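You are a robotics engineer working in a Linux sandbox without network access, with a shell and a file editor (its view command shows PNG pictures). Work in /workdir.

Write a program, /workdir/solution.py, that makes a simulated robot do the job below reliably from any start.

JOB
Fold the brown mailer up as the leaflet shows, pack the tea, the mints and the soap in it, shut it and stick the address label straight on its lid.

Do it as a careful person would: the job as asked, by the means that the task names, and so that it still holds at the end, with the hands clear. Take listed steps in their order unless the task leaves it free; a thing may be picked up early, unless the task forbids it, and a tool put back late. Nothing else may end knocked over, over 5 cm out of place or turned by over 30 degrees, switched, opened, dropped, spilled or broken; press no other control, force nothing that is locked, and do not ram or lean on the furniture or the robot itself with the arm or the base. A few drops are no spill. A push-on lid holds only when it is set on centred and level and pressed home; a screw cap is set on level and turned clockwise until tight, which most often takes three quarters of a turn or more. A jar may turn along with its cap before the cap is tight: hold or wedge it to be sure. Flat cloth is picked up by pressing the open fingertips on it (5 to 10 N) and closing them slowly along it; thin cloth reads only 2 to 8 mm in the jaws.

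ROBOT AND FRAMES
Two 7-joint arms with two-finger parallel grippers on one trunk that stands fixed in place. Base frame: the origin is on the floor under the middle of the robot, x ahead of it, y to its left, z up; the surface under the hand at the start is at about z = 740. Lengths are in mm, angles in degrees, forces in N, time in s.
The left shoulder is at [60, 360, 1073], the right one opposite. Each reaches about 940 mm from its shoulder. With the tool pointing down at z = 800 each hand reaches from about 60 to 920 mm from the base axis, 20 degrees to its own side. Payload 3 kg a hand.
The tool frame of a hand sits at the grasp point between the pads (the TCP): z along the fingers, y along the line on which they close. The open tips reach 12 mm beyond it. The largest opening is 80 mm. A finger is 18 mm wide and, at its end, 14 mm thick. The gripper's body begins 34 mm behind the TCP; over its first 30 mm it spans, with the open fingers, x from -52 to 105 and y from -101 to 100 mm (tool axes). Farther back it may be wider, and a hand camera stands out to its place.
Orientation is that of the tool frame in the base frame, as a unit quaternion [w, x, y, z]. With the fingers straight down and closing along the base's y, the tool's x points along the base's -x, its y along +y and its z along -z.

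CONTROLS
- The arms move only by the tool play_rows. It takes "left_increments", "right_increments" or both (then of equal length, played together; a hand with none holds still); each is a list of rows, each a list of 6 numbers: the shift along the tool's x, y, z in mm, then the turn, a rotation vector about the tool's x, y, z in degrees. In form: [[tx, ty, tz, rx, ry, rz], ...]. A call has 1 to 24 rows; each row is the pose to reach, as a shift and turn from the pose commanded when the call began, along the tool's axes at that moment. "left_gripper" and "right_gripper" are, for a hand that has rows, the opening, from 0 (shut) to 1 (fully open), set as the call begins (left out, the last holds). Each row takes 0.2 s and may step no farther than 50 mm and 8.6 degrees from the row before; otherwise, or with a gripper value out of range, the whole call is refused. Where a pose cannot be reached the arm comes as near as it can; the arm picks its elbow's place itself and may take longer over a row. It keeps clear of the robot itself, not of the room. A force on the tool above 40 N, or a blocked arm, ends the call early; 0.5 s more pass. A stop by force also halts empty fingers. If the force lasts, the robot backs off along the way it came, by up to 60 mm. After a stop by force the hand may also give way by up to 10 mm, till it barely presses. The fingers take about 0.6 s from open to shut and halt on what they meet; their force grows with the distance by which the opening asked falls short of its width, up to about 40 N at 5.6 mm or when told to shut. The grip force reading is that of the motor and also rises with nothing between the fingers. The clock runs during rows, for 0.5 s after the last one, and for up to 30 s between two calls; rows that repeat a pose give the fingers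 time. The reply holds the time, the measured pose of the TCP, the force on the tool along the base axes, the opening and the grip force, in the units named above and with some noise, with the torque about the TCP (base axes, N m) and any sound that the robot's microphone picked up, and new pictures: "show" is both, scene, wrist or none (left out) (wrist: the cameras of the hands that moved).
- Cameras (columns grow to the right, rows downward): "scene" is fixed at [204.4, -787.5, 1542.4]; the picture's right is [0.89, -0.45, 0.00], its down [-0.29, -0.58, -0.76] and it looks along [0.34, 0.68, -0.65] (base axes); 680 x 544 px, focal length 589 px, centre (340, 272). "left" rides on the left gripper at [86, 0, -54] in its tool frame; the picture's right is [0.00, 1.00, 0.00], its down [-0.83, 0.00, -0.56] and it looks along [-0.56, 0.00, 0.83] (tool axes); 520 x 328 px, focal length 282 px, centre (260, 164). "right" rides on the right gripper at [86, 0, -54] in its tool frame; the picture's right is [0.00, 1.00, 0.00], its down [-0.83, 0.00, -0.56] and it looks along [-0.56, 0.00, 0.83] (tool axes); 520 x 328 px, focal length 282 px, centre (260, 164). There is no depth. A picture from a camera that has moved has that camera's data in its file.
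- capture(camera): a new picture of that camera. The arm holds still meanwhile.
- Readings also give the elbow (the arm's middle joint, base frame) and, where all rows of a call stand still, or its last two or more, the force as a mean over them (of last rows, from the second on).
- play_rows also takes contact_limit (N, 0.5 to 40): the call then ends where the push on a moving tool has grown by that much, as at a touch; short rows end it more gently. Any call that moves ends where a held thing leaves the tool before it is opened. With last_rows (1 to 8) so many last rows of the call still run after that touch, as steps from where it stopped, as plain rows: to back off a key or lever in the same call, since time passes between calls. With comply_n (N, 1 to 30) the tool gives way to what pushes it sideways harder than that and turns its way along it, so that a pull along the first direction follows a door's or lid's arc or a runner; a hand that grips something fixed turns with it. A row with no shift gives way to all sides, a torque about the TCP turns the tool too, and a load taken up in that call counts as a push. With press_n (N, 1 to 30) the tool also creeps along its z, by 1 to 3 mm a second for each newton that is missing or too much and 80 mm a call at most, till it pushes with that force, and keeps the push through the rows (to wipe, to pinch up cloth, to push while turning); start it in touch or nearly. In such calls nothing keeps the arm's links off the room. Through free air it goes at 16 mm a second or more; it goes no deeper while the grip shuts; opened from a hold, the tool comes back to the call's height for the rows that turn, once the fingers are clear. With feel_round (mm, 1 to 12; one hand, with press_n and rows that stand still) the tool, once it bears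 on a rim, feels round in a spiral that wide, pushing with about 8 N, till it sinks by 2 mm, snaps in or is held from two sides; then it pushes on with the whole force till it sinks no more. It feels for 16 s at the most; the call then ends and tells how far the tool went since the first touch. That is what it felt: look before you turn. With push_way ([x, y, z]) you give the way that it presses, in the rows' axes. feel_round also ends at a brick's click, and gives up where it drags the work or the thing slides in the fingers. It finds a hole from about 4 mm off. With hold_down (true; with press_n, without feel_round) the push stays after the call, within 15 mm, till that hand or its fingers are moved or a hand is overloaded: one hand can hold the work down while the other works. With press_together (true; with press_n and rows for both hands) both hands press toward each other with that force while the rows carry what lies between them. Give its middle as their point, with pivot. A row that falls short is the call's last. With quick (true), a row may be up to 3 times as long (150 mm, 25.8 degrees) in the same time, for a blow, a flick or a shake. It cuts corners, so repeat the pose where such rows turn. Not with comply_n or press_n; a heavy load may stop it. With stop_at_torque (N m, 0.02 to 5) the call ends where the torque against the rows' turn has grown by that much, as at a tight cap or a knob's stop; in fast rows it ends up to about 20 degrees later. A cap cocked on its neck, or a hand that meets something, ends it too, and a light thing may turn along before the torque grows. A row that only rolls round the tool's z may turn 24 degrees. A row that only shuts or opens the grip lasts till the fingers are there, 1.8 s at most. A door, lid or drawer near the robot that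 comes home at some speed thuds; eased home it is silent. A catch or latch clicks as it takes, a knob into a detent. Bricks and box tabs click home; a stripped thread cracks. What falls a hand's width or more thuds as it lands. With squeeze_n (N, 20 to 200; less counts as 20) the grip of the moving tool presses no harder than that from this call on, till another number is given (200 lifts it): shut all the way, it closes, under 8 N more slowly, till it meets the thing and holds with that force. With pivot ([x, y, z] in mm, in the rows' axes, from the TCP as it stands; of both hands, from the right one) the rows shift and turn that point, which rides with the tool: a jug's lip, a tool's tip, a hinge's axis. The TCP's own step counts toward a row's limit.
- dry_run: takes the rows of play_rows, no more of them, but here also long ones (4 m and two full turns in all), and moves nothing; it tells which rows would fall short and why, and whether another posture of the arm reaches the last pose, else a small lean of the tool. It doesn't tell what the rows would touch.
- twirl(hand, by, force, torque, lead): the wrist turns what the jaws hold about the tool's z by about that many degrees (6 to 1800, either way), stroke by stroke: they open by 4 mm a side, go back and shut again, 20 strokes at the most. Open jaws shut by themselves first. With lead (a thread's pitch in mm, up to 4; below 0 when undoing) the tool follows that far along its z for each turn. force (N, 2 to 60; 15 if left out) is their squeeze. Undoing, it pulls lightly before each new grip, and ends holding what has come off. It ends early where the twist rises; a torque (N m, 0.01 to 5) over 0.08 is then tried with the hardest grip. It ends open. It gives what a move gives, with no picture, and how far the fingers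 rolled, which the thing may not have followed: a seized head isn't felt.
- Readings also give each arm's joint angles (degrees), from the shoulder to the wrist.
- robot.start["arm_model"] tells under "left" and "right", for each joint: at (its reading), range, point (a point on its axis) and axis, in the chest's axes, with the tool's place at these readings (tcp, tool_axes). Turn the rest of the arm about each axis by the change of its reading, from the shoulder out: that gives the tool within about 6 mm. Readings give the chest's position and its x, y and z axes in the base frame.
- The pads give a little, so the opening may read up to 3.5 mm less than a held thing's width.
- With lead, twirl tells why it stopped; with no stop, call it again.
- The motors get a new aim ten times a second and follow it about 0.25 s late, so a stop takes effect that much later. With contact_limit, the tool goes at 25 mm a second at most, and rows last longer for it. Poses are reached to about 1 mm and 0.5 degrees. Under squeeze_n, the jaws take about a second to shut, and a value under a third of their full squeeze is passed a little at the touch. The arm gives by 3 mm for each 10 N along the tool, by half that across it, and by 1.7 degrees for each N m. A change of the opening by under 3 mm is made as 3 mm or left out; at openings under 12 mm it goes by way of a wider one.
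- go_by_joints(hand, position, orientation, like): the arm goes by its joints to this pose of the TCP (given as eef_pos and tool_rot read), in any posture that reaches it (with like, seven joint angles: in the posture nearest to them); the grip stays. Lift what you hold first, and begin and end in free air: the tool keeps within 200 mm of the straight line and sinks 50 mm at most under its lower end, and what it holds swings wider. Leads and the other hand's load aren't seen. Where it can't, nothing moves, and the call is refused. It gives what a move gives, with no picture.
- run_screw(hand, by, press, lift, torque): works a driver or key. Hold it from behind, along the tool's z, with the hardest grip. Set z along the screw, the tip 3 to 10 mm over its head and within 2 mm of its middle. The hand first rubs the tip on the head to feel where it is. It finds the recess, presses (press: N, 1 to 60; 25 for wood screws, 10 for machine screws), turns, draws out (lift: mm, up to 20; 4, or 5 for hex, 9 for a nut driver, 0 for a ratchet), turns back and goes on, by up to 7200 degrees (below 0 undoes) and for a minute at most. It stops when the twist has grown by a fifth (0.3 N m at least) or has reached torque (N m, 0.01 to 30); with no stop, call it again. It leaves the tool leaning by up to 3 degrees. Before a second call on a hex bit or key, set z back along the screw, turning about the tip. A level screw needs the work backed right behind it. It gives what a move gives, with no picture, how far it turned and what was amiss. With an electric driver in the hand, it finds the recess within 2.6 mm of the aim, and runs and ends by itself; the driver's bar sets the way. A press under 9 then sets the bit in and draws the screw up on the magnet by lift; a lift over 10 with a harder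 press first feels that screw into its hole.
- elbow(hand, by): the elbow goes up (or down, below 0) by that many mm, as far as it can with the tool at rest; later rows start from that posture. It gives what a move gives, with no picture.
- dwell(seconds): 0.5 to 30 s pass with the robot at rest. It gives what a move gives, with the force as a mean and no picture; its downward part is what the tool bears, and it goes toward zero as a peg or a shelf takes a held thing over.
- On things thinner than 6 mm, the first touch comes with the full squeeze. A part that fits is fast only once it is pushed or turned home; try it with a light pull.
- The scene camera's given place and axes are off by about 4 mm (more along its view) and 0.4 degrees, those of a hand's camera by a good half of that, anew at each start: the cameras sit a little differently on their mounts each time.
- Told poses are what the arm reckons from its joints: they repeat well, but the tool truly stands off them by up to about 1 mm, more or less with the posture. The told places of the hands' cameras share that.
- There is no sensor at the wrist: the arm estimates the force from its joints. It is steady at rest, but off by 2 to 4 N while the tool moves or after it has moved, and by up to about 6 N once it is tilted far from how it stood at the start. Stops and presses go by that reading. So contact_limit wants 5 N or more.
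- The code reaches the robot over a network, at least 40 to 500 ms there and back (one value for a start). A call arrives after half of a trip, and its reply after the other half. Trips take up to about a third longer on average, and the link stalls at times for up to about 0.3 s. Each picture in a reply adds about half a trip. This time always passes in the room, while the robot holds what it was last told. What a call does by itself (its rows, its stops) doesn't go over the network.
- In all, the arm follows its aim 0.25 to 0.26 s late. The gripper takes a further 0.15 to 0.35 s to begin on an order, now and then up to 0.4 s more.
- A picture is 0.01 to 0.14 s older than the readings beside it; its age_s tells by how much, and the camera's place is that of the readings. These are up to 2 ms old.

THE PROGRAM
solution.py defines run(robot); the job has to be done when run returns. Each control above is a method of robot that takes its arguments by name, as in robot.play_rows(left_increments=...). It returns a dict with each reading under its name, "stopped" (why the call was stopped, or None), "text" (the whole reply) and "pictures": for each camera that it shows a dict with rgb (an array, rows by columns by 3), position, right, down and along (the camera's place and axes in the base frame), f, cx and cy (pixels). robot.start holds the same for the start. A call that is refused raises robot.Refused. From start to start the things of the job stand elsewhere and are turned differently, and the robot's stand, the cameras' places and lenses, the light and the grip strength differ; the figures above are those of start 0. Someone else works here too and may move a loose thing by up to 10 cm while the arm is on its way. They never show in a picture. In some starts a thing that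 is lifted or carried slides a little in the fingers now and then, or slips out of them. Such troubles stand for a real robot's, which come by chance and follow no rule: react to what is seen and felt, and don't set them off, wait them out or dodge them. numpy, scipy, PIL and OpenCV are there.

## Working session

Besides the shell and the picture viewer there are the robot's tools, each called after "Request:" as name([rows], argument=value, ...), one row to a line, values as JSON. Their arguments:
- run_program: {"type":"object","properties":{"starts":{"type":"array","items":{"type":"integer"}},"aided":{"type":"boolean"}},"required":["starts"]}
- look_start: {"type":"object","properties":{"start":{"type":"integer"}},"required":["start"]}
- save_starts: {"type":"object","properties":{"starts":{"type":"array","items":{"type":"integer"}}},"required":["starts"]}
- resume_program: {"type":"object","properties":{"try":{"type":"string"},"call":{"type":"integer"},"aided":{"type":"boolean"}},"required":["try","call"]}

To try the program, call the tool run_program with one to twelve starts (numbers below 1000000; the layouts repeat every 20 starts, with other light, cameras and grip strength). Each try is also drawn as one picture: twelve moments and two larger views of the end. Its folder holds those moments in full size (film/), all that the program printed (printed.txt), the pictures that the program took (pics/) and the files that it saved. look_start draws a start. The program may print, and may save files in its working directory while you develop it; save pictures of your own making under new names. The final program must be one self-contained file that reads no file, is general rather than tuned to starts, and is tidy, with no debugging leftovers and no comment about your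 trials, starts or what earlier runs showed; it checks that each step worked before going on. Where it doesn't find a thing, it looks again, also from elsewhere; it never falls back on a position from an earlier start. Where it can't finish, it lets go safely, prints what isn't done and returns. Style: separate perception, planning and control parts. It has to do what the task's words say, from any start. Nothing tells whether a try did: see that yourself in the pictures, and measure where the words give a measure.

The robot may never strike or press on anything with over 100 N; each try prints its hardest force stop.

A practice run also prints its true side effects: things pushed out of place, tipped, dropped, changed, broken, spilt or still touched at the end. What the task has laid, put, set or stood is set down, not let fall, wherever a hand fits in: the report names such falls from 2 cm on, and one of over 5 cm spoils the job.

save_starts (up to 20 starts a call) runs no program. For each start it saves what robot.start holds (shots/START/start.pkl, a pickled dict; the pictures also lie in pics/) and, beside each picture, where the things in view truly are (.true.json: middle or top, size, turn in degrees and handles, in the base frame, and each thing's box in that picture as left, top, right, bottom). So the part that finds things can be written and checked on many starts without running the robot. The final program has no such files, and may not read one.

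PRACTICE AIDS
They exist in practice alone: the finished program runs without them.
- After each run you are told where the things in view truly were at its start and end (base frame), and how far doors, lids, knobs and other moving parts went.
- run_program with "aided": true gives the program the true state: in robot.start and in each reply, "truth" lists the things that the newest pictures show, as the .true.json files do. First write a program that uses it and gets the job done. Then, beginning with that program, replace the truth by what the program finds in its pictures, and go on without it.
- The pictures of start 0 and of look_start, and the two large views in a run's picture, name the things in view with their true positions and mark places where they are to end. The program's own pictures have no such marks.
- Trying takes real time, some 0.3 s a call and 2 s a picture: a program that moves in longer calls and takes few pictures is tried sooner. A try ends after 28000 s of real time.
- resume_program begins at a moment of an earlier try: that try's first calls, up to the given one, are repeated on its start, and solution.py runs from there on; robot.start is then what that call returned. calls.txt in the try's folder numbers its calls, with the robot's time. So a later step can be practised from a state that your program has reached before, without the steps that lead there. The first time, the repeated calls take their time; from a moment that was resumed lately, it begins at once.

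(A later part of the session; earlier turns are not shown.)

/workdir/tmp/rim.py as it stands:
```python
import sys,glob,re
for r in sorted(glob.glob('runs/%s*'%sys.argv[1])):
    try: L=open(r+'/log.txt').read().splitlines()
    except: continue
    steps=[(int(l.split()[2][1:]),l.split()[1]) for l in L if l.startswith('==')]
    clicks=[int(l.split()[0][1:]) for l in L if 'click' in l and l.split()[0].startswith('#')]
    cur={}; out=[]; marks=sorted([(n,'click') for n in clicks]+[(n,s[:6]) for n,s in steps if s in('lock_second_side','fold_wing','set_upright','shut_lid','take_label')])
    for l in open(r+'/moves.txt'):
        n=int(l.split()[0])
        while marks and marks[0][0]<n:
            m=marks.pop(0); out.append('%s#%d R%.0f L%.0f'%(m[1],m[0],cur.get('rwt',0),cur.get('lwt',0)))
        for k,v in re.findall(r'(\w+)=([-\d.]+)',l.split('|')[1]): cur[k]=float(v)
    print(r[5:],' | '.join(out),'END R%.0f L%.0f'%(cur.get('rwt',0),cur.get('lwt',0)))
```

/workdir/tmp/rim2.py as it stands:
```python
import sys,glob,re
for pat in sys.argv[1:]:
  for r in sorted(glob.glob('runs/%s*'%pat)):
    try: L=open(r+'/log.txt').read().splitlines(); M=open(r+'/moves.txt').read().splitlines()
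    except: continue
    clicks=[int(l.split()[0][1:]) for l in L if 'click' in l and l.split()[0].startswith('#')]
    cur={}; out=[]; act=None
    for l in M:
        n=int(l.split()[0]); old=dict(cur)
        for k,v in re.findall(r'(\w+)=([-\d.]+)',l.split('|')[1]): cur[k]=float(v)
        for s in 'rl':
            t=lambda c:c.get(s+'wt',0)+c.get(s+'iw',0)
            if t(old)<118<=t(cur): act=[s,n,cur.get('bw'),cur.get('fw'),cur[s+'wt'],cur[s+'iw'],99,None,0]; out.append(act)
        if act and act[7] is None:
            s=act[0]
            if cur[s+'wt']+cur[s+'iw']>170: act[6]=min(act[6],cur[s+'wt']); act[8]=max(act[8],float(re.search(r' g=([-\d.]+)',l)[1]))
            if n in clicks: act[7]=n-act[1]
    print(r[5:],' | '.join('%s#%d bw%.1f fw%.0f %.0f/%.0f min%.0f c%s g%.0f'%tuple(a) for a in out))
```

View /workdir/tmp/ends.png

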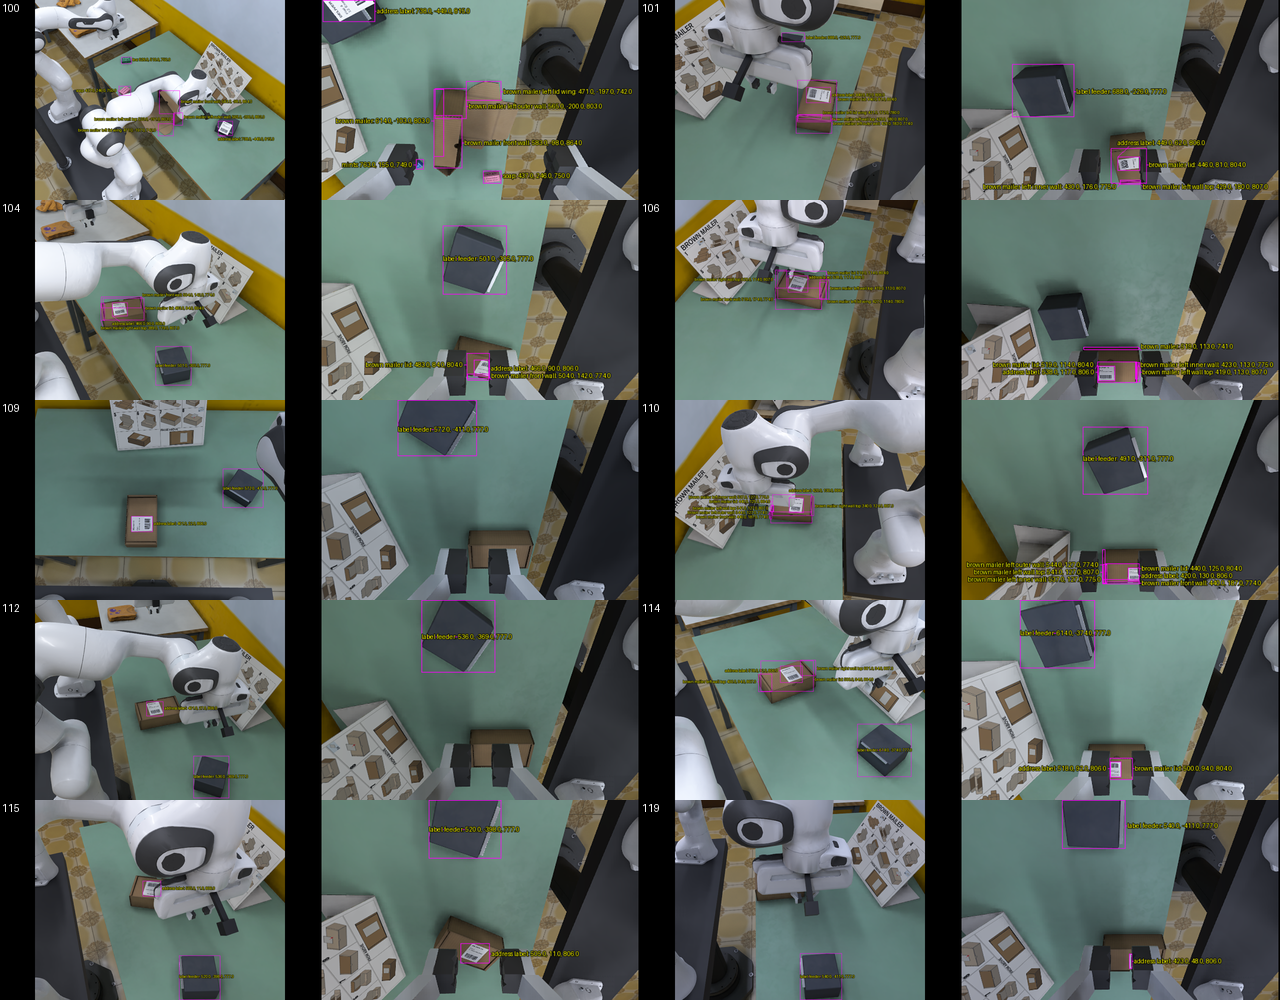

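Request:
run_program(starts=[100,120,105,109,112,114], aided=true)

```text
start 100: the program ran to its end; ended at 578 s after 282 calls; force stops 0; side effects: none; picture: runs/096_start100/film.png
truly, at the start (base frame, mm): brown mailer middle [570.0, -114.0, 741.0], turned 62.0 degrees; tea middle [550.0, 219.0, 750.0], turned -29.0 degrees; brown mailer inside top [567.0, -113.0, 743.0], turned 62.0 degrees; mints middle [763.0, 155.0, 749.0], turned 26.0 degrees; soap middle [437.0, 246.0, 750.0], turned -169.0 degrees; address label middle [738.0, -449.0, 815.0], turned -69.0 degrees; brown mailer left wall top middle [490.0, -266.0, 741.0], turned to 0.0 degrees (shut 90.0, open 0.0); brown mailer left outer wall middle [507.0, -235.0, 741.0], turned to 0.0 degrees (shut 90.0, open 0.0); brown mailer left inner wall middle [473.0, -298.0, 741.0], turned to 0.0 degrees (shut 90.0, open 0.0); brown mailer left back ear middle [429.0, -184.0, 741.0], turned to 0.0 degrees (shut 90.0, open 0.0); brown mailer left front ear middle [593.0, -271.0, 741.0], turned to -0.0 degrees (shut 90.0, open 0.0); brown mailer left lid wing middle [350.0, -129.0, 741.0], turned to 0.0 degrees (shut 90.0, open 0.0); brown mailer back wall middle [487.0, -70.0, 741.0], turned to -0.0 degrees (shut 90.0, open 0.0); brown mailer front wall middle [653.0, -158.0, 741.0], turned to 0.0 degrees (shut 90.0, open 0.0); brown mailer right back ear middle [548.0, 42.0, 741.0], turned to 0.0 degrees (shut 90.0, open 0.0); brown mailer right inner wall middle [667.0, 69.0, 741.0], turned to 0.0 degrees (shut 90.0, open 0.0)
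truly, at the end (base frame, mm): tea middle [627.0, 509.0, 750.0], turned -29.0 degrees; mints middle [763.0, 155.0, 749.0], turned 26.0 degrees; soap middle [437.0, 246.0, 750.0], turned -169.0 degrees; address label middle [738.0, -449.0, 815.0], turned -69.0 degrees; brown mailer right wall top middle [530.0, 120.0, 803.0], turned to 90.2 degrees (shut 90.0, open 0.0); brown mailer right outer wall middle [562.0, 118.0, 803.0], turned to 89.6 degrees (shut 90.0, open 0.0); brown mailer left outer wall middle [528.0, -86.0, 803.0], turned to 89.6 degrees (shut 90.0, open 0.0); brown mailer left wall top middle [497.0, -78.0, 803.0], turned to 91.9 degrees (shut 90.0, open 0.0); brown mailer left inner wall middle [529.0, -79.0, 803.0], turned to 87.5 degrees (shut 90.0, open 0.0)
truly, parts that move: brown mailer left wall top turns from 90 (shut) to 0 (open) degrees: 0 at the start, 0 to 99.3 on the way, 91.9 at the end; brown mailer left outer wall turns from 90 (shut) to 0 (open) degrees: 0 at the start, 0 to 90.4 on the way, 89.6 at the end; brown mailer left inner wall turns from 90 (shut) to 0 (open) degrees: 0 at the start, 0 to 110.7 on the way, 87.5 at the end; brown mailer left back ear turns from 90 (shut) to 0 (open) degrees: 0 at the start, 0 to 167.7 on the way, 89.5 at the end; brown mailer left front ear turns from 90 (shut) to 0 (open) degrees: -0 at the start, -0 to 168.1 on the way, 89.6 at the end; brown mailer left lid wing turns from 90 (shut) to 0 (open) degrees: 0 at the start, 0 to 0.1 on the way, 0.1 at the end; brown mailer back wall turns from 90 (shut) to 0 (open) degrees: -0 at the start, -0 to 89.7 on the way, 89.7 at the end; brown mailer front wall turns from 90 (shut) to 0 (open) degrees: 0 at the start, -7.6 to 92.2 on the way,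 90.8 at the end

start 120: the program ran to its end; ended at 636 s after 304 calls; force stops 0; side effects: none; picture: runs/096_start120/film.png
truly, at the start (base frame, mm): brown mailer middle [570.0, -114.0, 741.0], turned 62.0 degrees; tea middle [550.0, 219.0, 750.0], turned -29.0 degrees; brown mailer inside top [567.0, -113.0, 743.0], turned 62.0 degrees; mints middle [763.0, 155.0, 749.0], turned 26.0 degrees; soap middle [437.0, 246.0, 750.0], turned -169.0 degrees; address label middle [738.0, -449.0, 815.0], turned -69.0 degrees; brown mailer right lid wing middle [459.0, 76.0, 741.0], turned to 0.0 degrees (shut 90.0, open 0.0); brown mailer left wall top middle [490.0, -266.0, 741.0], turned to 0.0 degrees (shut 90.0, open 0.0); brown mailer right back ear middle [548.0, 42.0, 741.0], turned to 0.0 degrees (shut 90.0, open 0.0); brown mailer left inner wall middle [473.0, -298.0, 741.0], turned to 0.0 degrees (shut 90.0, open 0.0); brown mailer left outer wall middle [507.0, -235.0, 741.0], turned to 0.0 degrees (shut 90.0, open 0.0); brown mailer left back ear middle [429.0, -184.0, 741.0], turned to 0.0 degrees (shut 90.0, open 0.0); brown mailer left front ear middle [593.0, -271.0, 741.0], turned to -0.0 degrees (shut 90.0, open 0.0); brown mailer right inner wall middle [667.0, 69.0, 741.0], turned to 0.0 degrees (shut 90.0, open 0.0); brown mailer right wall top middle [651.0, 37.0, 741.0], turned to 0.0 degrees (shut 90.0, open 0.0); brown mailer right outer wall middle [634.0, 6.0, 741.0], turned to 0.0 degrees (shut 90.0, open 0.0)
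truly, at the end (base frame, mm): brown mailer middle [578.0, 11.0, 803.0], turned 80.0 degrees; tea middle [516.0, 512.0, 750.0], turned -26.0 degrees; mints middle [763.0, 155.0, 749.0], turned 26.0 degrees; soap middle [437.0, 246.0, 750.0], turned -169.0 degrees; address label middle [738.0, -449.0, 815.0], turned -69.0 degrees; brown mailer right wall top middle [531.0, 120.0, 803.0], turned to 91.1 degrees (shut 90.0, open 0.0); brown mailer right outer wall middle [563.0, 118.0, 803.0], turned to 89.6 degrees (shut 90.0, open 0.0); brown mailer right inner wall middle [562.0, 111.0, 803.0], turned to 88.2 degrees (shut 90.0, open 0.0); brown mailer left outer wall middle [528.0, -86.0, 803.0], turned to 89.6 degrees (shut 90.0, open 0.0); brown mailer left wall top middle [497.0, -77.0, 803.0], turned to 91.1 degrees (shut 90.0, open 0.0); brown mailer left inner wall middle [529.0, -79.0, 803.0], turned to 88.3 degrees (shut 90.0, open 0.0)
truly, parts that move: brown mailer right lid wing turns from 90 (shut) to 0 (open) degrees: 0 at the start, 0 to 0.3 on the way, 0.3 at the end; brown mailer left wall top turns from 90 (shut) to 0 (open) degrees: 0 at the start, 0 to 99.1 on the way, 91.1 at the end; brown mailer right back ear turns from 90 (shut) to 0 (open) degrees: 0 at the start, 0 to 167.5 on the way, 89.5 at the end; brown mailer left inner wall turns from 90 (shut) to 0 (open) degrees: 0 at the start, 0 to 110 on the way, 88.3 at the end; brown mailer left outer wall turns from 90 (shut) to 0 (open) degrees: 0 at the start, 0 to 90.4 on the way, 89.6 at the end; brown mailer left back ear turns from 90 (shut) to 0 (open) degrees: 0 at the start, 0 to 167 on the way, 89.5 at the end; brown mailer left front ear turns from 90 (shut) to 0 (open) degrees: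 -0 at the start, -0 to 167.7 on the way, 89.6 at the end; brown mailer right inner wall turns from 90 (shut) to 0 (open) degrees: 0 at the start, 0 to 110.4 on the way, 88.2 at the end
lock 1 of the side walls: the tea has moved

start 105: the program ran to its end; ended at 821 s after 355 calls; force stops 0; side effects: none; picture: runs/096_start105/film.png
truly, at the start (base frame, mm): brown mailer middle [470.0, -62.0, 741.0], turned 27.0 degrees; tea middle [479.0, 287.0, 750.0], turned 126.0 degrees; brown mailer inside top [468.0, -58.0, 743.0], turned 27.0 degrees; mints middle [306.0, 231.0, 749.0], turned 35.0 degrees; soap middle [368.0, 364.0, 750.0], turned -58.0 degrees; address label middle [556.0, -341.0, 815.0], turned -93.0 degrees; brown mailer front wall middle [513.0, -145.0, 741.0], turned to 0.0 degrees (shut 90.0, open 0.0); brown mailer left front ear middle [399.0, -202.0, 741.0], turned to -0.0 degrees (shut 90.0, open 0.0); label feeder middle [596.0, -343.0, 777.0], turned -93.0 degrees; brown mailer right lid wing middle [488.0, 158.0, 741.0], turned to 0.0 degrees (shut 90.0, open 0.0); brown mailer tuck flap middle [344.0, 183.0, 741.0], turned to -0.0 degrees (shut 90.0, open 0.0); brown mailer right front ear middle [626.0, -86.0, 741.0], turned to -0.0 degrees (shut 90.0, open 0.0); brown mailer left outer wall middle [349.0, -124.0, 741.0], turned to 0.0 degrees (shut 90.0, open 0.0); brown mailer lid middle [385.0, 104.0, 741.0], turned to -0.0 degrees (shut 90.0, open 0.0); brown mailer left wall top middle [317.0, -140.0, 741.0], turned to 0.0 degrees (shut 90.0, open 0.0); brown mailer right outer wall middle [591.0, 0.0, 741.0], turned to 0.0 degrees (shut 90.0, open 0.0)
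truly, at the end (base frame, mm): brown mailer middle [332.0, 17.0, 781.0], turned -70.0 degrees; tea middle [480.0, 568.0, 750.0], turned 126.0 degrees; brown mailer inside top [335.0, 18.0, 780.0], turned -70.0 degrees; mints middle [608.0, 562.0, 749.0], turned -25.0 degrees; soap middle [368.0, 364.0, 750.0], turned -58.0 degrees; address label middle [556.0, -341.0, 815.0], turned -93.0 degrees; label feeder middle [596.0, -343.0, 777.0], turned -93.0 degrees; brown mailer right inner wall middle [404.0, -177.0, 782.0], turned to -0.0 degrees (shut 90.0, open 0.0); brown mailer right wall top middle [391.0, -144.0, 782.0], turned to -0.0 degrees (shut 90.0, open 0.0); brown mailer right front ear middle [349.0, -83.0, 850.0], turned to 89.9 degrees (shut 90.0, open 0.0); brown mailer left lid wing middle [454.0, 186.0, 742.0], turned to 0.6 degrees (shut 90.0, open 0.0); brown mailer left front ear middle [280.0, 105.0, 850.0], turned to 89.2 degrees (shut 90.0, open 0.0); brown mailer left inner wall middle [261.0, 212.0, 783.0], turned to -0.0 degrees (shut 90.0, open 0.0); brown mailer left back ear middle [371.0, 138.0, 769.0], turned to 89.8 degrees (shut 90.0, open 0.0)
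truly, parts that move: brown mailer front wall turns from 90 (shut) to 0 (open) degrees: 0 at the start, -11.1 to 92.2 on the way, 53.6 at the end; brown mailer left front ear turns from 90 (shut) to 0 (open) degrees: -0 at the start, -0 to 168.4 on the way, 89.2 at the end; brown mailer right lid wing turns from 90 (shut) to 0 (open) degrees: 0 at the start, 0 to 0.5 on the way, 0.5 at the end; brown mailer tuck flap turns from 90 (shut) to 0 (open) degrees: -0 at the start, -0 to 0.5 on the way, 0.5 at the end; brown mailer right front ear turns from 90 (shut) to 0 (open) degrees: -0 at the start, -0 to 167.7 on the way, 89.9 at the end; brown mailer left outer wall turns from 90 (shut) to 0 (open) degrees: 0 at the start, 0 to 3.3 on the way, 0.9 at the end; brown mailer lid turns from 90 (shut) to 0 (open) degrees: -0 at the start, -0 to 3.5 on the way, 0.3 at the end; brown mailer left wall top turns from 90 (shut) to 0 (open) degrees: 0 at the start, 0 to 0 on the way, -0 at the end
raise the walls: stopped in row 9 (left hand): the force on the tool changed by as much as was asked; the commanded pose now lies on the row's line, as far along as the tool got
raise the walls: the walls do not stand
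raise the walls: the walls do not stand
raise the walls: the walls do not stand
raise the walls: the walls do not stand
not done: raise the walls
not done: lock 2 of the side walls
not done: press 2 of the side walls home
not done: fold 2 of the wings
not done: set the box upright
not done: pack the tea, mints, soap
not done: shut the lid
not done: take the label
not done: lay the label on the lid
not done: press the label on

start 109: the program ran to its end; ended at 596 s after 297 calls; force stops 0; side effects: none; picture: runs/096_start109/film.png
truly, at the start (base frame, mm): brown mailer middle [424.0, -83.0, 741.0], turned -100.0 degrees; tea middle [649.0, 225.0, 750.0], turned 138.0 degrees; brown mailer inside top [428.0, -83.0, 743.0], turned -100.0 degrees; mints middle [349.0, 288.0, 749.0], turned -126.0 degrees; soap middle [568.0, 356.0, 750.0], turned -34.0 degrees; address label middle [539.0, -387.0, 815.0], turned -125.0 degrees; brown mailer tuck flap middle [695.0, -130.0, 741.0], turned to -0.0 degrees (shut 90.0, open 0.0); brown mailer right lid wing middle [588.0, -230.0, 741.0], turned to 0.0 degrees (shut 90.0, open 0.0); brown mailer lid middle [607.0, -115.0, 741.0], turned to -0.0 degrees (shut 90.0, open 0.0); brown mailer left inner wall middle [460.0, 121.0, 741.0], turned to 0.0 degrees (shut 90.0, open 0.0); brown mailer left wall top middle [453.0, 87.0, 741.0], turned to 0.0 degrees (shut 90.0, open 0.0); brown mailer right back ear middle [493.0, -224.0, 741.0], turned to 0.0 degrees (shut 90.0, open 0.0); leaflet middle [897.0, -42.0, 873.0], turned -85.0 degrees; brown mailer back wall middle [517.0, -99.0, 741.0], turned to -0.0 degrees (shut 90.0, open 0.0); label feeder middle [572.0, -411.0, 777.0], turned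 -125.0 degrees; brown mailer left outer wall middle [447.0, 51.0, 741.0], turned to 0.0 degrees (shut 90.0, open 0.0)
truly, at the end (base frame, mm): brown mailer middle [426.0, 0.0, 803.0], turned -90.0 degrees; tea middle [649.0, 225.0, 750.0], turned 138.0 degrees; brown mailer inside top [428.0, 0.0, 799.0], turned -90.0 degrees; mints middle [349.0, 288.0, 749.0], turned -126.0 degrees; soap middle [568.0, 356.0, 750.0], turned -34.0 degrees; address label middle [539.0, -387.0, 815.0], turned -125.0 degrees; label feeder middle [572.0, -411.0, 777.0], turned -125.0 degrees; brown mailer right outer wall middle [459.0, -104.0, 803.0], turned to 89.6 degrees (shut 90.0, open 0.0); brown mailer left outer wall middle [459.0, 103.0, 803.0], turned to 89.6 degrees (shut 90.0, open 0.0)
truly, parts that move: brown mailer tuck flap turns from 90 (shut) to 0 (open) degrees: -0 at the start, -0 to -0 on the way, -0 at the end; brown mailer right lid wing turns from 90 (shut) to 0 (open) degrees: 0 at the start, 0 to 0.2 on the way, 0.2 at the end; brown mailer lid turns from 90 (shut) to 0 (open) degrees: -0 at the start, -0.1 to 0.5 on the way, 0.2 at the end; brown mailer left inner wall turns from 90 (shut) to 0 (open) degrees: 0 at the start, -0.1 to 111.5 on the way, 88.2 at the end; brown mailer left wall top turns from 90 (shut) to 0 (open) degrees: 0 at the start, -0.2 to 99.4 on the way, 91.1 at the end; brown mailer right back ear turns from 90 (shut) to 0 (open) degrees: 0 at the start, 0 to 167.3 on the way, 89.5 at the end; brown mailer back wall turns from 90 (shut) to 0 (open) degrees: -0 at the start, -0 to 89.8 on the way, 89.7 at the end; brown mailer left outer wall turns from 90 (shut) to 0 (open) degrees: 0 at the start, 0 to 90.4 on the way, 89.6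 at the end
raise the walls: the walls do not stand

start 112: the program ran to its end; ended at 680 s after 361 calls; force stops 0; side effects: none; picture: runs/096_start112/film.png
truly, at the start (base frame, mm): brown mailer middle [325.0, -59.0, 741.0], turned -81.0 degrees; tea middle [580.0, 210.0, 750.0], turned -77.0 degrees; brown mailer inside top [329.0, -58.0, 743.0], turned -81.0 degrees; mints middle [387.0, 187.0, 749.0], turned 115.0 degrees; soap middle [434.0, 363.0, 750.0], turned 31.0 degrees; address label middle [503.0, -346.0, 815.0], turned -124.0 degrees; brown mailer right back ear middle [436.0, -171.0, 741.0], turned to 0.0 degrees (shut 90.0, open 0.0); brown mailer right lid wing middle [528.0, -145.0, 741.0], turned to 0.0 degrees (shut 90.0, open 0.0); brown mailer right outer wall middle [346.0, -193.0, 741.0], turned to 0.0 degrees (shut 90.0, open 0.0); brown mailer right wall top middle [351.0, -229.0, 741.0], turned to 0.0 degrees (shut 90.0, open 0.0); label feeder middle [536.0, -369.0, 777.0], turned -124.0 degrees; brown mailer right inner wall middle [356.0, -264.0, 741.0], turned to 0.0 degrees (shut 90.0, open 0.0); brown mailer lid middle [509.0, -31.0, 741.0], turned to -0.0 degrees (shut 90.0, open 0.0); brown mailer back wall middle [418.0, -45.0, 741.0], turned to -0.0 degrees (shut 90.0, open 0.0); brown mailer tuck flap middle [597.0, -17.0, 741.0], turned to -0.0 degrees (shut 90.0, open 0.0); brown mailer right front ear middle [253.0, -199.0, 741.0], turned to -0.0 degrees (shut 90.0, open 0.0)
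truly, at the end (base frame, mm): brown mailer middle [317.0, 107.0, 803.0], turned -120.0 degrees; brown mailer inside top [318.0, 107.0, 799.0], turned -120.0 degrees; mints middle [395.0, 540.0, 749.0], turned 115.0 degrees; address label middle [503.0, -346.0, 815.0], turned -124.0 degrees; label feeder middle [536.0, -369.0, 777.0], turned -124.0 degrees; brown mailer left outer wall middle [397.0, 181.0, 803.0], turned to 89.6 degrees (shut 90.0, open 0.0); brown mailer left inner wall middle [393.0, 175.0, 803.0], turned to 89.5 degrees (shut 90.0, open 0.0); brown mailer left wall top middle [423.0, 162.0, 803.0], turned to 89.9 degrees (shut 90.0, open 0.0); brown mailer front wall middle [345.0, 91.0, 864.0], turned to 90.8 degrees (shut 90.0, open 0.0)
truly, parts that move: brown mailer right back ear turns from 90 (shut) to 0 (open) degrees: 0 at the start, 0 to 167.3 on the way, 89.5 at the end; brown mailer right lid wing turns from 90 (shut) to 0 (open) degrees: 0 at the start, 0 to 0.1 on the way, 0.1 at the end; brown mailer right outer wall turns from 90 (shut) to 0 (open) degrees: 0 at the start, 0 to 90.4 on the way, 89.6 at the end; brown mailer right wall top turns from 90 (shut) to 0 (open) degrees: 0 at the start, 0 to 99.2 on the way, 90.1 at the end; brown mailer right inner wall turns from 90 (shut) to 0 (open) degrees: 0 at the start, 0 to 112.2 on the way, 89.3 at the end; brown mailer lid turns from 90 (shut) to 0 (open) degrees: -0 at the start, -0 to 0.5 on the way, 0.2 at the end; brown mailer back wall turns from 90 (shut) to 0 (open) degrees: -0 at the start, -0 to 89.7 on the way, 89.7 at the end; brown mailer tuck flap turns from 90 (shut) to 0 (open) degrees: -0 at the start, -0 to -0 on the way, 0 at the end

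start 114: the program ran to its end; ended at 781 s after 371 calls; force stops 1, the hardest at 40 N; side effects: none; picture: runs/096_start114/film.png
truly, at the start (base frame, mm): brown mailer middle [410.0, -25.0, 741.0], turned -49.0 degrees; tea middle [355.0, 259.0, 750.0], turned 60.0 degrees; brown mailer inside top [413.0, -22.0, 743.0], turned -49.0 degrees; mints middle [601.0, 302.0, 749.0], turned 69.0 degrees; soap middle [342.0, 359.0, 750.0], turned -35.0 degrees; address label middle [574.0, -381.0, 815.0], turned -80.0 degrees; brown mailer left lid wing middle [477.0, 185.0, 741.0], turned to 0.0 degrees (shut 90.0, open 0.0); brown mailer right inner wall middle [545.0, -182.0, 741.0], turned to 0.0 degrees (shut 90.0, open 0.0); brown mailer right wall top middle [522.0, -155.0, 741.0], turned to 0.0 degrees (shut 90.0, open 0.0); brown mailer right outer wall middle [498.0, -128.0, 741.0], turned to 0.0 degrees (shut 90.0, open 0.0); brown mailer right back ear middle [563.0, -61.0, 741.0], turned to 0.0 degrees (shut 90.0, open 0.0); brown mailer tuck flap middle [619.0, 154.0, 741.0], turned to -0.0 degrees (shut 90.0, open 0.0); brown mailer left back ear middle [398.0, 132.0, 741.0], turned to 0.0 degrees (shut 90.0, open 0.0); label feeder middle [614.0, -374.0, 777.0], turned -80.0 degrees; brown mailer lid middle [552.0, 97.0, 741.0], turned to -0.0 degrees (shut 90.0, open 0.0); brown mailer right front ear middle [422.0, -182.0, 741.0], turned to -0.0 degrees (shut 90.0, open 0.0)
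truly, at the end (base frame, mm): brown mailer middle [427.0, 145.0, 803.0], turned -100.0 degrees; tea middle [416.0, 601.0, 750.0], turned 60.0 degrees; brown mailer inside top [428.0, 145.0, 799.0], turned -100.0 degrees; mints middle [596.0, 601.0, 749.0], turned 69.0 degrees; soap middle [335.0, 510.0, 750.0], turned -36.0 degrees; address label middle [574.0, -381.0, 815.0], turned -80.0 degrees; brown mailer left outer wall middle [476.0, 241.0, 803.0], turned to 89.6 degrees (shut 90.0, open 0.0); brown mailer left inner wall middle [475.0, 234.0, 803.0], turned to 88.6 degrees (shut 90.0, open 0.0); brown mailer left wall top middle [508.0, 233.0, 803.0], turned to 90.8 degrees (shut 90.0, open 0.0); brown mailer front wall middle [458.0, 140.0, 864.0], turned to 90.9 degrees (shut 90.0, open 0.0); label feeder middle [614.0, -374.0, 777.0], turned -80.0 degrees; brown mailer left lid wing middle [571.0, 238.0, 742.0], turned to 0.2 degrees (shut 90.0, open 0.0)
truly, parts that move: brown mailer left lid wing turns from 90 (shut) to 0 (open) degrees: 0 at the start, 0 to 0.2 on the way, 0.2 at the end; brown mailer right inner wall turns from 90 (shut) to 0 (open) degrees: 0 at the start, 0 to 109.4 on the way, 86.7 at the end; brown mailer right wall top turns from 90 (shut) to 0 (open) degrees: 0 at the start, 0 to 98.7 on the way, 92.6 at the end; brown mailer right outer wall turns from 90 (shut) to 0 (open) degrees: 0 at the start, 0 to 90.4 on the way, 89.6 at the end; brown mailer right back ear turns from 90 (shut) to 0 (open) degrees: 0 at the start, 0 to 167.7 on the way, 89.5 at the end; brown mailer tuck flap turns from 90 (shut) to 0 (open) degrees: -0 at the start, -0 to -0 on the way, 0 at the end; brown mailer left back ear turns from 90 (shut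) to 0 (open) degrees: 0 at the start, 0 to 167.6 on the way, 89.5 at the end; brown mailer lid turns from 90 (shut) to 0 (open) degrees: -0 at the start, -0 to 0.5 on the way, 0 at the end
```

```bash
cd /workdir && python3 tmp/rim.py 096; python3 tmp/rim2.py 096; grep -h "PRINT\|Traceback\|passed its limit" runs/096*/log.txt | cut -c1-160
```

```text
096_start100 click#193 R80 L0 | lock_s#201 R78 L0 | click#252 R80 L81 END R90 L92
096_start105  END R0 L0
096_start109 click#228 R81 L0 | lock_s#236 R78 L0 | click#265 R78 L82 END R91 L91
096_start112 click#267 R80 L0 | lock_s#276 R80 L0 | click#319 R90 L80 END R90 L90
096_start114 click#295 R81 L0 | lock_s#306 R81 L0 | click#334 R81 L80 END R93 L91
096_start120 click#181 R81 L0 | lock_s#189 R81 L0 | lock_s#227 R81 L0 | click#274 R89 L80 END R91 L91
096_start100 r#170 bw87.0 fw91 67/67 min60 c23 g32 | l#240 bw89.6 fw91 99/29 min69 c12 g31
096_start105 
096_start109 r#214 bw87.4 fw89 98/29 min69 c14 g36 | l#250 bw88.4 fw91 99/31 min68 c15 g35
096_start112 r#252 bw88.6 fw89 98/29 min68 c15 g25 | l#304 bw89.0 fw91 100/28 min65 c15 g26
096_start114 r#283 bw88.7 fw89 98/30 min69 c12 g29 | l#317 bw89.2 fw91 99/30 min69 c17 g30
096_start120 r#169 bw88.5 fw90 98/29 min70 c12 g37 | l#263 bw89.0 fw91 99/30 min70 c11 g38
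PRINT raise the walls: stopped in row 9 (left hand): the force on the tool changed by as much as was asked; the commanded pose now lies on the row's line, as fa
PRINT raise the walls: the walls do not stand
PRINT raise the walls: the walls do not stand
PRINT raise the walls: the walls do not stand
PRINT raise the walls: the walls do not stand
PRINT not done: raise the walls
PRINT not done: lock 2 of the side walls
PRINT not done: press 2 of the side walls home
PRINT not done: fold 2 of the wings
PRINT not done: set the box upright
PRINT not done: pack the tea, mints, soap
PRINT not done: shut the lid
PRINT not done: take the label
PRINT not done: lay the label on the lid
PRINT not done: press the label on
PRINT raise the walls: the walls do not stand
   #68 play_rows stopped in row 2 (right hand): the force on the tool passed its limit at 40 N (the readings are from after the stop); the commanded pose is now
PRINT lock 1 of the side walls: the tea has moved
```

```bash
cd /workdir && ls src && wc -l src/* && ./sec 096_start105 raise_walls 200 | head -150
```

```text
10_geometry.py
20_things.py
30_perception.py
40_arm.py
50_moves.py
60_placement.py
65_acts.py
70_control.py
75_bench.py
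80_job.py
   123 src/10_geometry.py
   223 src/20_things.py
   323 src/30_perception.py
   135 src/40_arm.py
   318 src/50_moves.py
   234 src/60_placement.py
   162 src/65_acts.py
   101 src/70_control.py
   357 src/75_bench.py
   382 src/80_job.py
  2358 total
--- 096_start105
== raise_walls #140 t=294
 #157 look [472.2 -59.8 26.9] base err [ 0.2 1.2 -0.5] yaw -0.1 
 #165 left hand out of reach, approached as far as the arm can: row 6 (row 6: joint 5, 6 at its end (1 is at the shoulder); short by 11.0 mm and 0.0 degrees
 #171 look [471.9 -59.8 26.9] base err [-0.1 1.2 -0.5] yaw -0.1 
 read_item #173 mints 2 (array([304.3, 229.9, 35.7]), 18, np.float64(0.75), np.float64(1.4)) [306.0, 231.0, 749.0] 35.0 0
 read_item #176 mints 3 (array([306.6, 231.4, 36.5]), 18, np.float64(0.87), np.float64(1.0)) [306.0, 231.0, 749.0] 35.0 0
== raise_walls #178 t=391
 #192 look [471.9 -60.3 26.9] base err [-0.1 0.7 -0.5] yaw -0.1 
 slide #192 left merit 25 [471.9 -60.3 26.9] -> [ 360. -160. -70.]
 #208 look [ 360.2 -159.5 -70. ] base err [ 1.2 0.5 -0.5] yaw 0.0 
 plan -1 rlrl [ 360.2 -159.5 -70. ] merit 14
 #227 square 0.81 0.7 83.2 [ 370.6 -158.3 -70. ] back err [-6.4 -1.7 0.6] yaw 0.0 fw=83/87.5 bw=83/75.5
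 #232 square 0.59 2.3 82.9 [ 377.9 -155.4 -73.2] back err [-4.6 -3.9 -0.5] yaw -3.2 fw=88/92.2 bw=83/81.3
PRINT raise the walls: the walls do not stand
 #240 look [ 389.4 -150.9 -70.6] back err [ 0.5 0.4 -2. ] yaw 0.4 fw=65/53.1 bw=38/?
== raise_walls #240 t=539
 slide #240 right merit 25 [ 389.4 -150.9 -70.6] -> [280. 0. -70.]
 #252 look [280.2 -1.2 -70.1] back err [ 0.2 0.1 -2. ] yaw -0.1 
 plan 1 lrlr [280.2 -1.2 -70.1] merit 14
 #274 square 0.30 2.5 91.6 [280.9 -2.1 -69.8] back err [-14.8 -6.3 3. ] yaw 0.2 fw=82/92.2 bw=92/68.5
PRINT raise the walls: the walls do not stand
 #281 look [320.9 13.3 -69.6] back err [ 1.1 0.2 -0.4] yaw 0.4 fw=69/? bw=39/?
== raise_walls #281 t=652
 slide #281 right merit 25 [320.9 13.3 -69.6] -> [280. 0. -70.]
 #293 look [280.5 -1.4 -69.9] back err [ 0.7 0.4 -0.4] yaw 0.1 
 plan 1 lrlr [280.5 -1.4 -69.9] merit 16
 #307 stopped in row 21 (right hand): the held thing left the tool
 #315 square 0.83 0.8 64.9 [280.4 -1.6 -69.9] back err [19.7 6.6 14.2] yaw 0.1 fw=83/52.9 bw=65/41.5
 #319 square 0.34 1.6 82.6 [279.9 0. -70.8] back err [36.5 13.7 19.5] yaw -0.8 fw=89/52.9 bw=83/41.5
PRINT raise the walls: the walls do not stand
 #327 look [280.7 -0.9 -69.9] back err [ 1.6 0.5 -0.3] yaw 0.1 fw=68/? bw=42/?
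== raise_walls #327 t=756
 plan 1 lrlr [280.7 -0.9 -69.9] merit 16
 #347 square 0.29 2.5 89.4 [281.5 -2.6 -69.8] back err [-13.4 -5.6 1. ] yaw 0.2 fw=84/88.6 bw=89/66.4
PRINT raise the walls: the walls do not stand
 #353 look [319.4 12.9 -69.6] back err [ 0.4 0.7 -0.5] yaw 0.4 fw=74/? bw=39/?
PRINT not done: raise the walls
PRINT not done: lock 2 of the side walls
PRINT not done: press 2 of the side walls home
PRINT not done: fold 2 of the wings
PRINT not done: set the box upright
PRINT not done: pack the tea, mints, soap
PRINT not done: shut the lid
PRINT not done: take the label
PRINT not done: lay the label on the lid
PRINT not done: press the label on
END #353 t=813
 brown mailer [332.0, 17.0, 781.0] -70.0 40 [741.0, 822.0]
 inside -70.0
 address label [556.0, -341.0, 815.0] -93.0 0 [814.0, 816.0]
 tea [480.0, 568.0, 750.0] 126.0 0 [740.0, 761.0]
 mints [608.0, 562.0, 749.0] -25.0 0 [740.0, 758.0]
 soap [368.0, 364.0, 750.0] -58.0 0 [740.0, 761.0]
```

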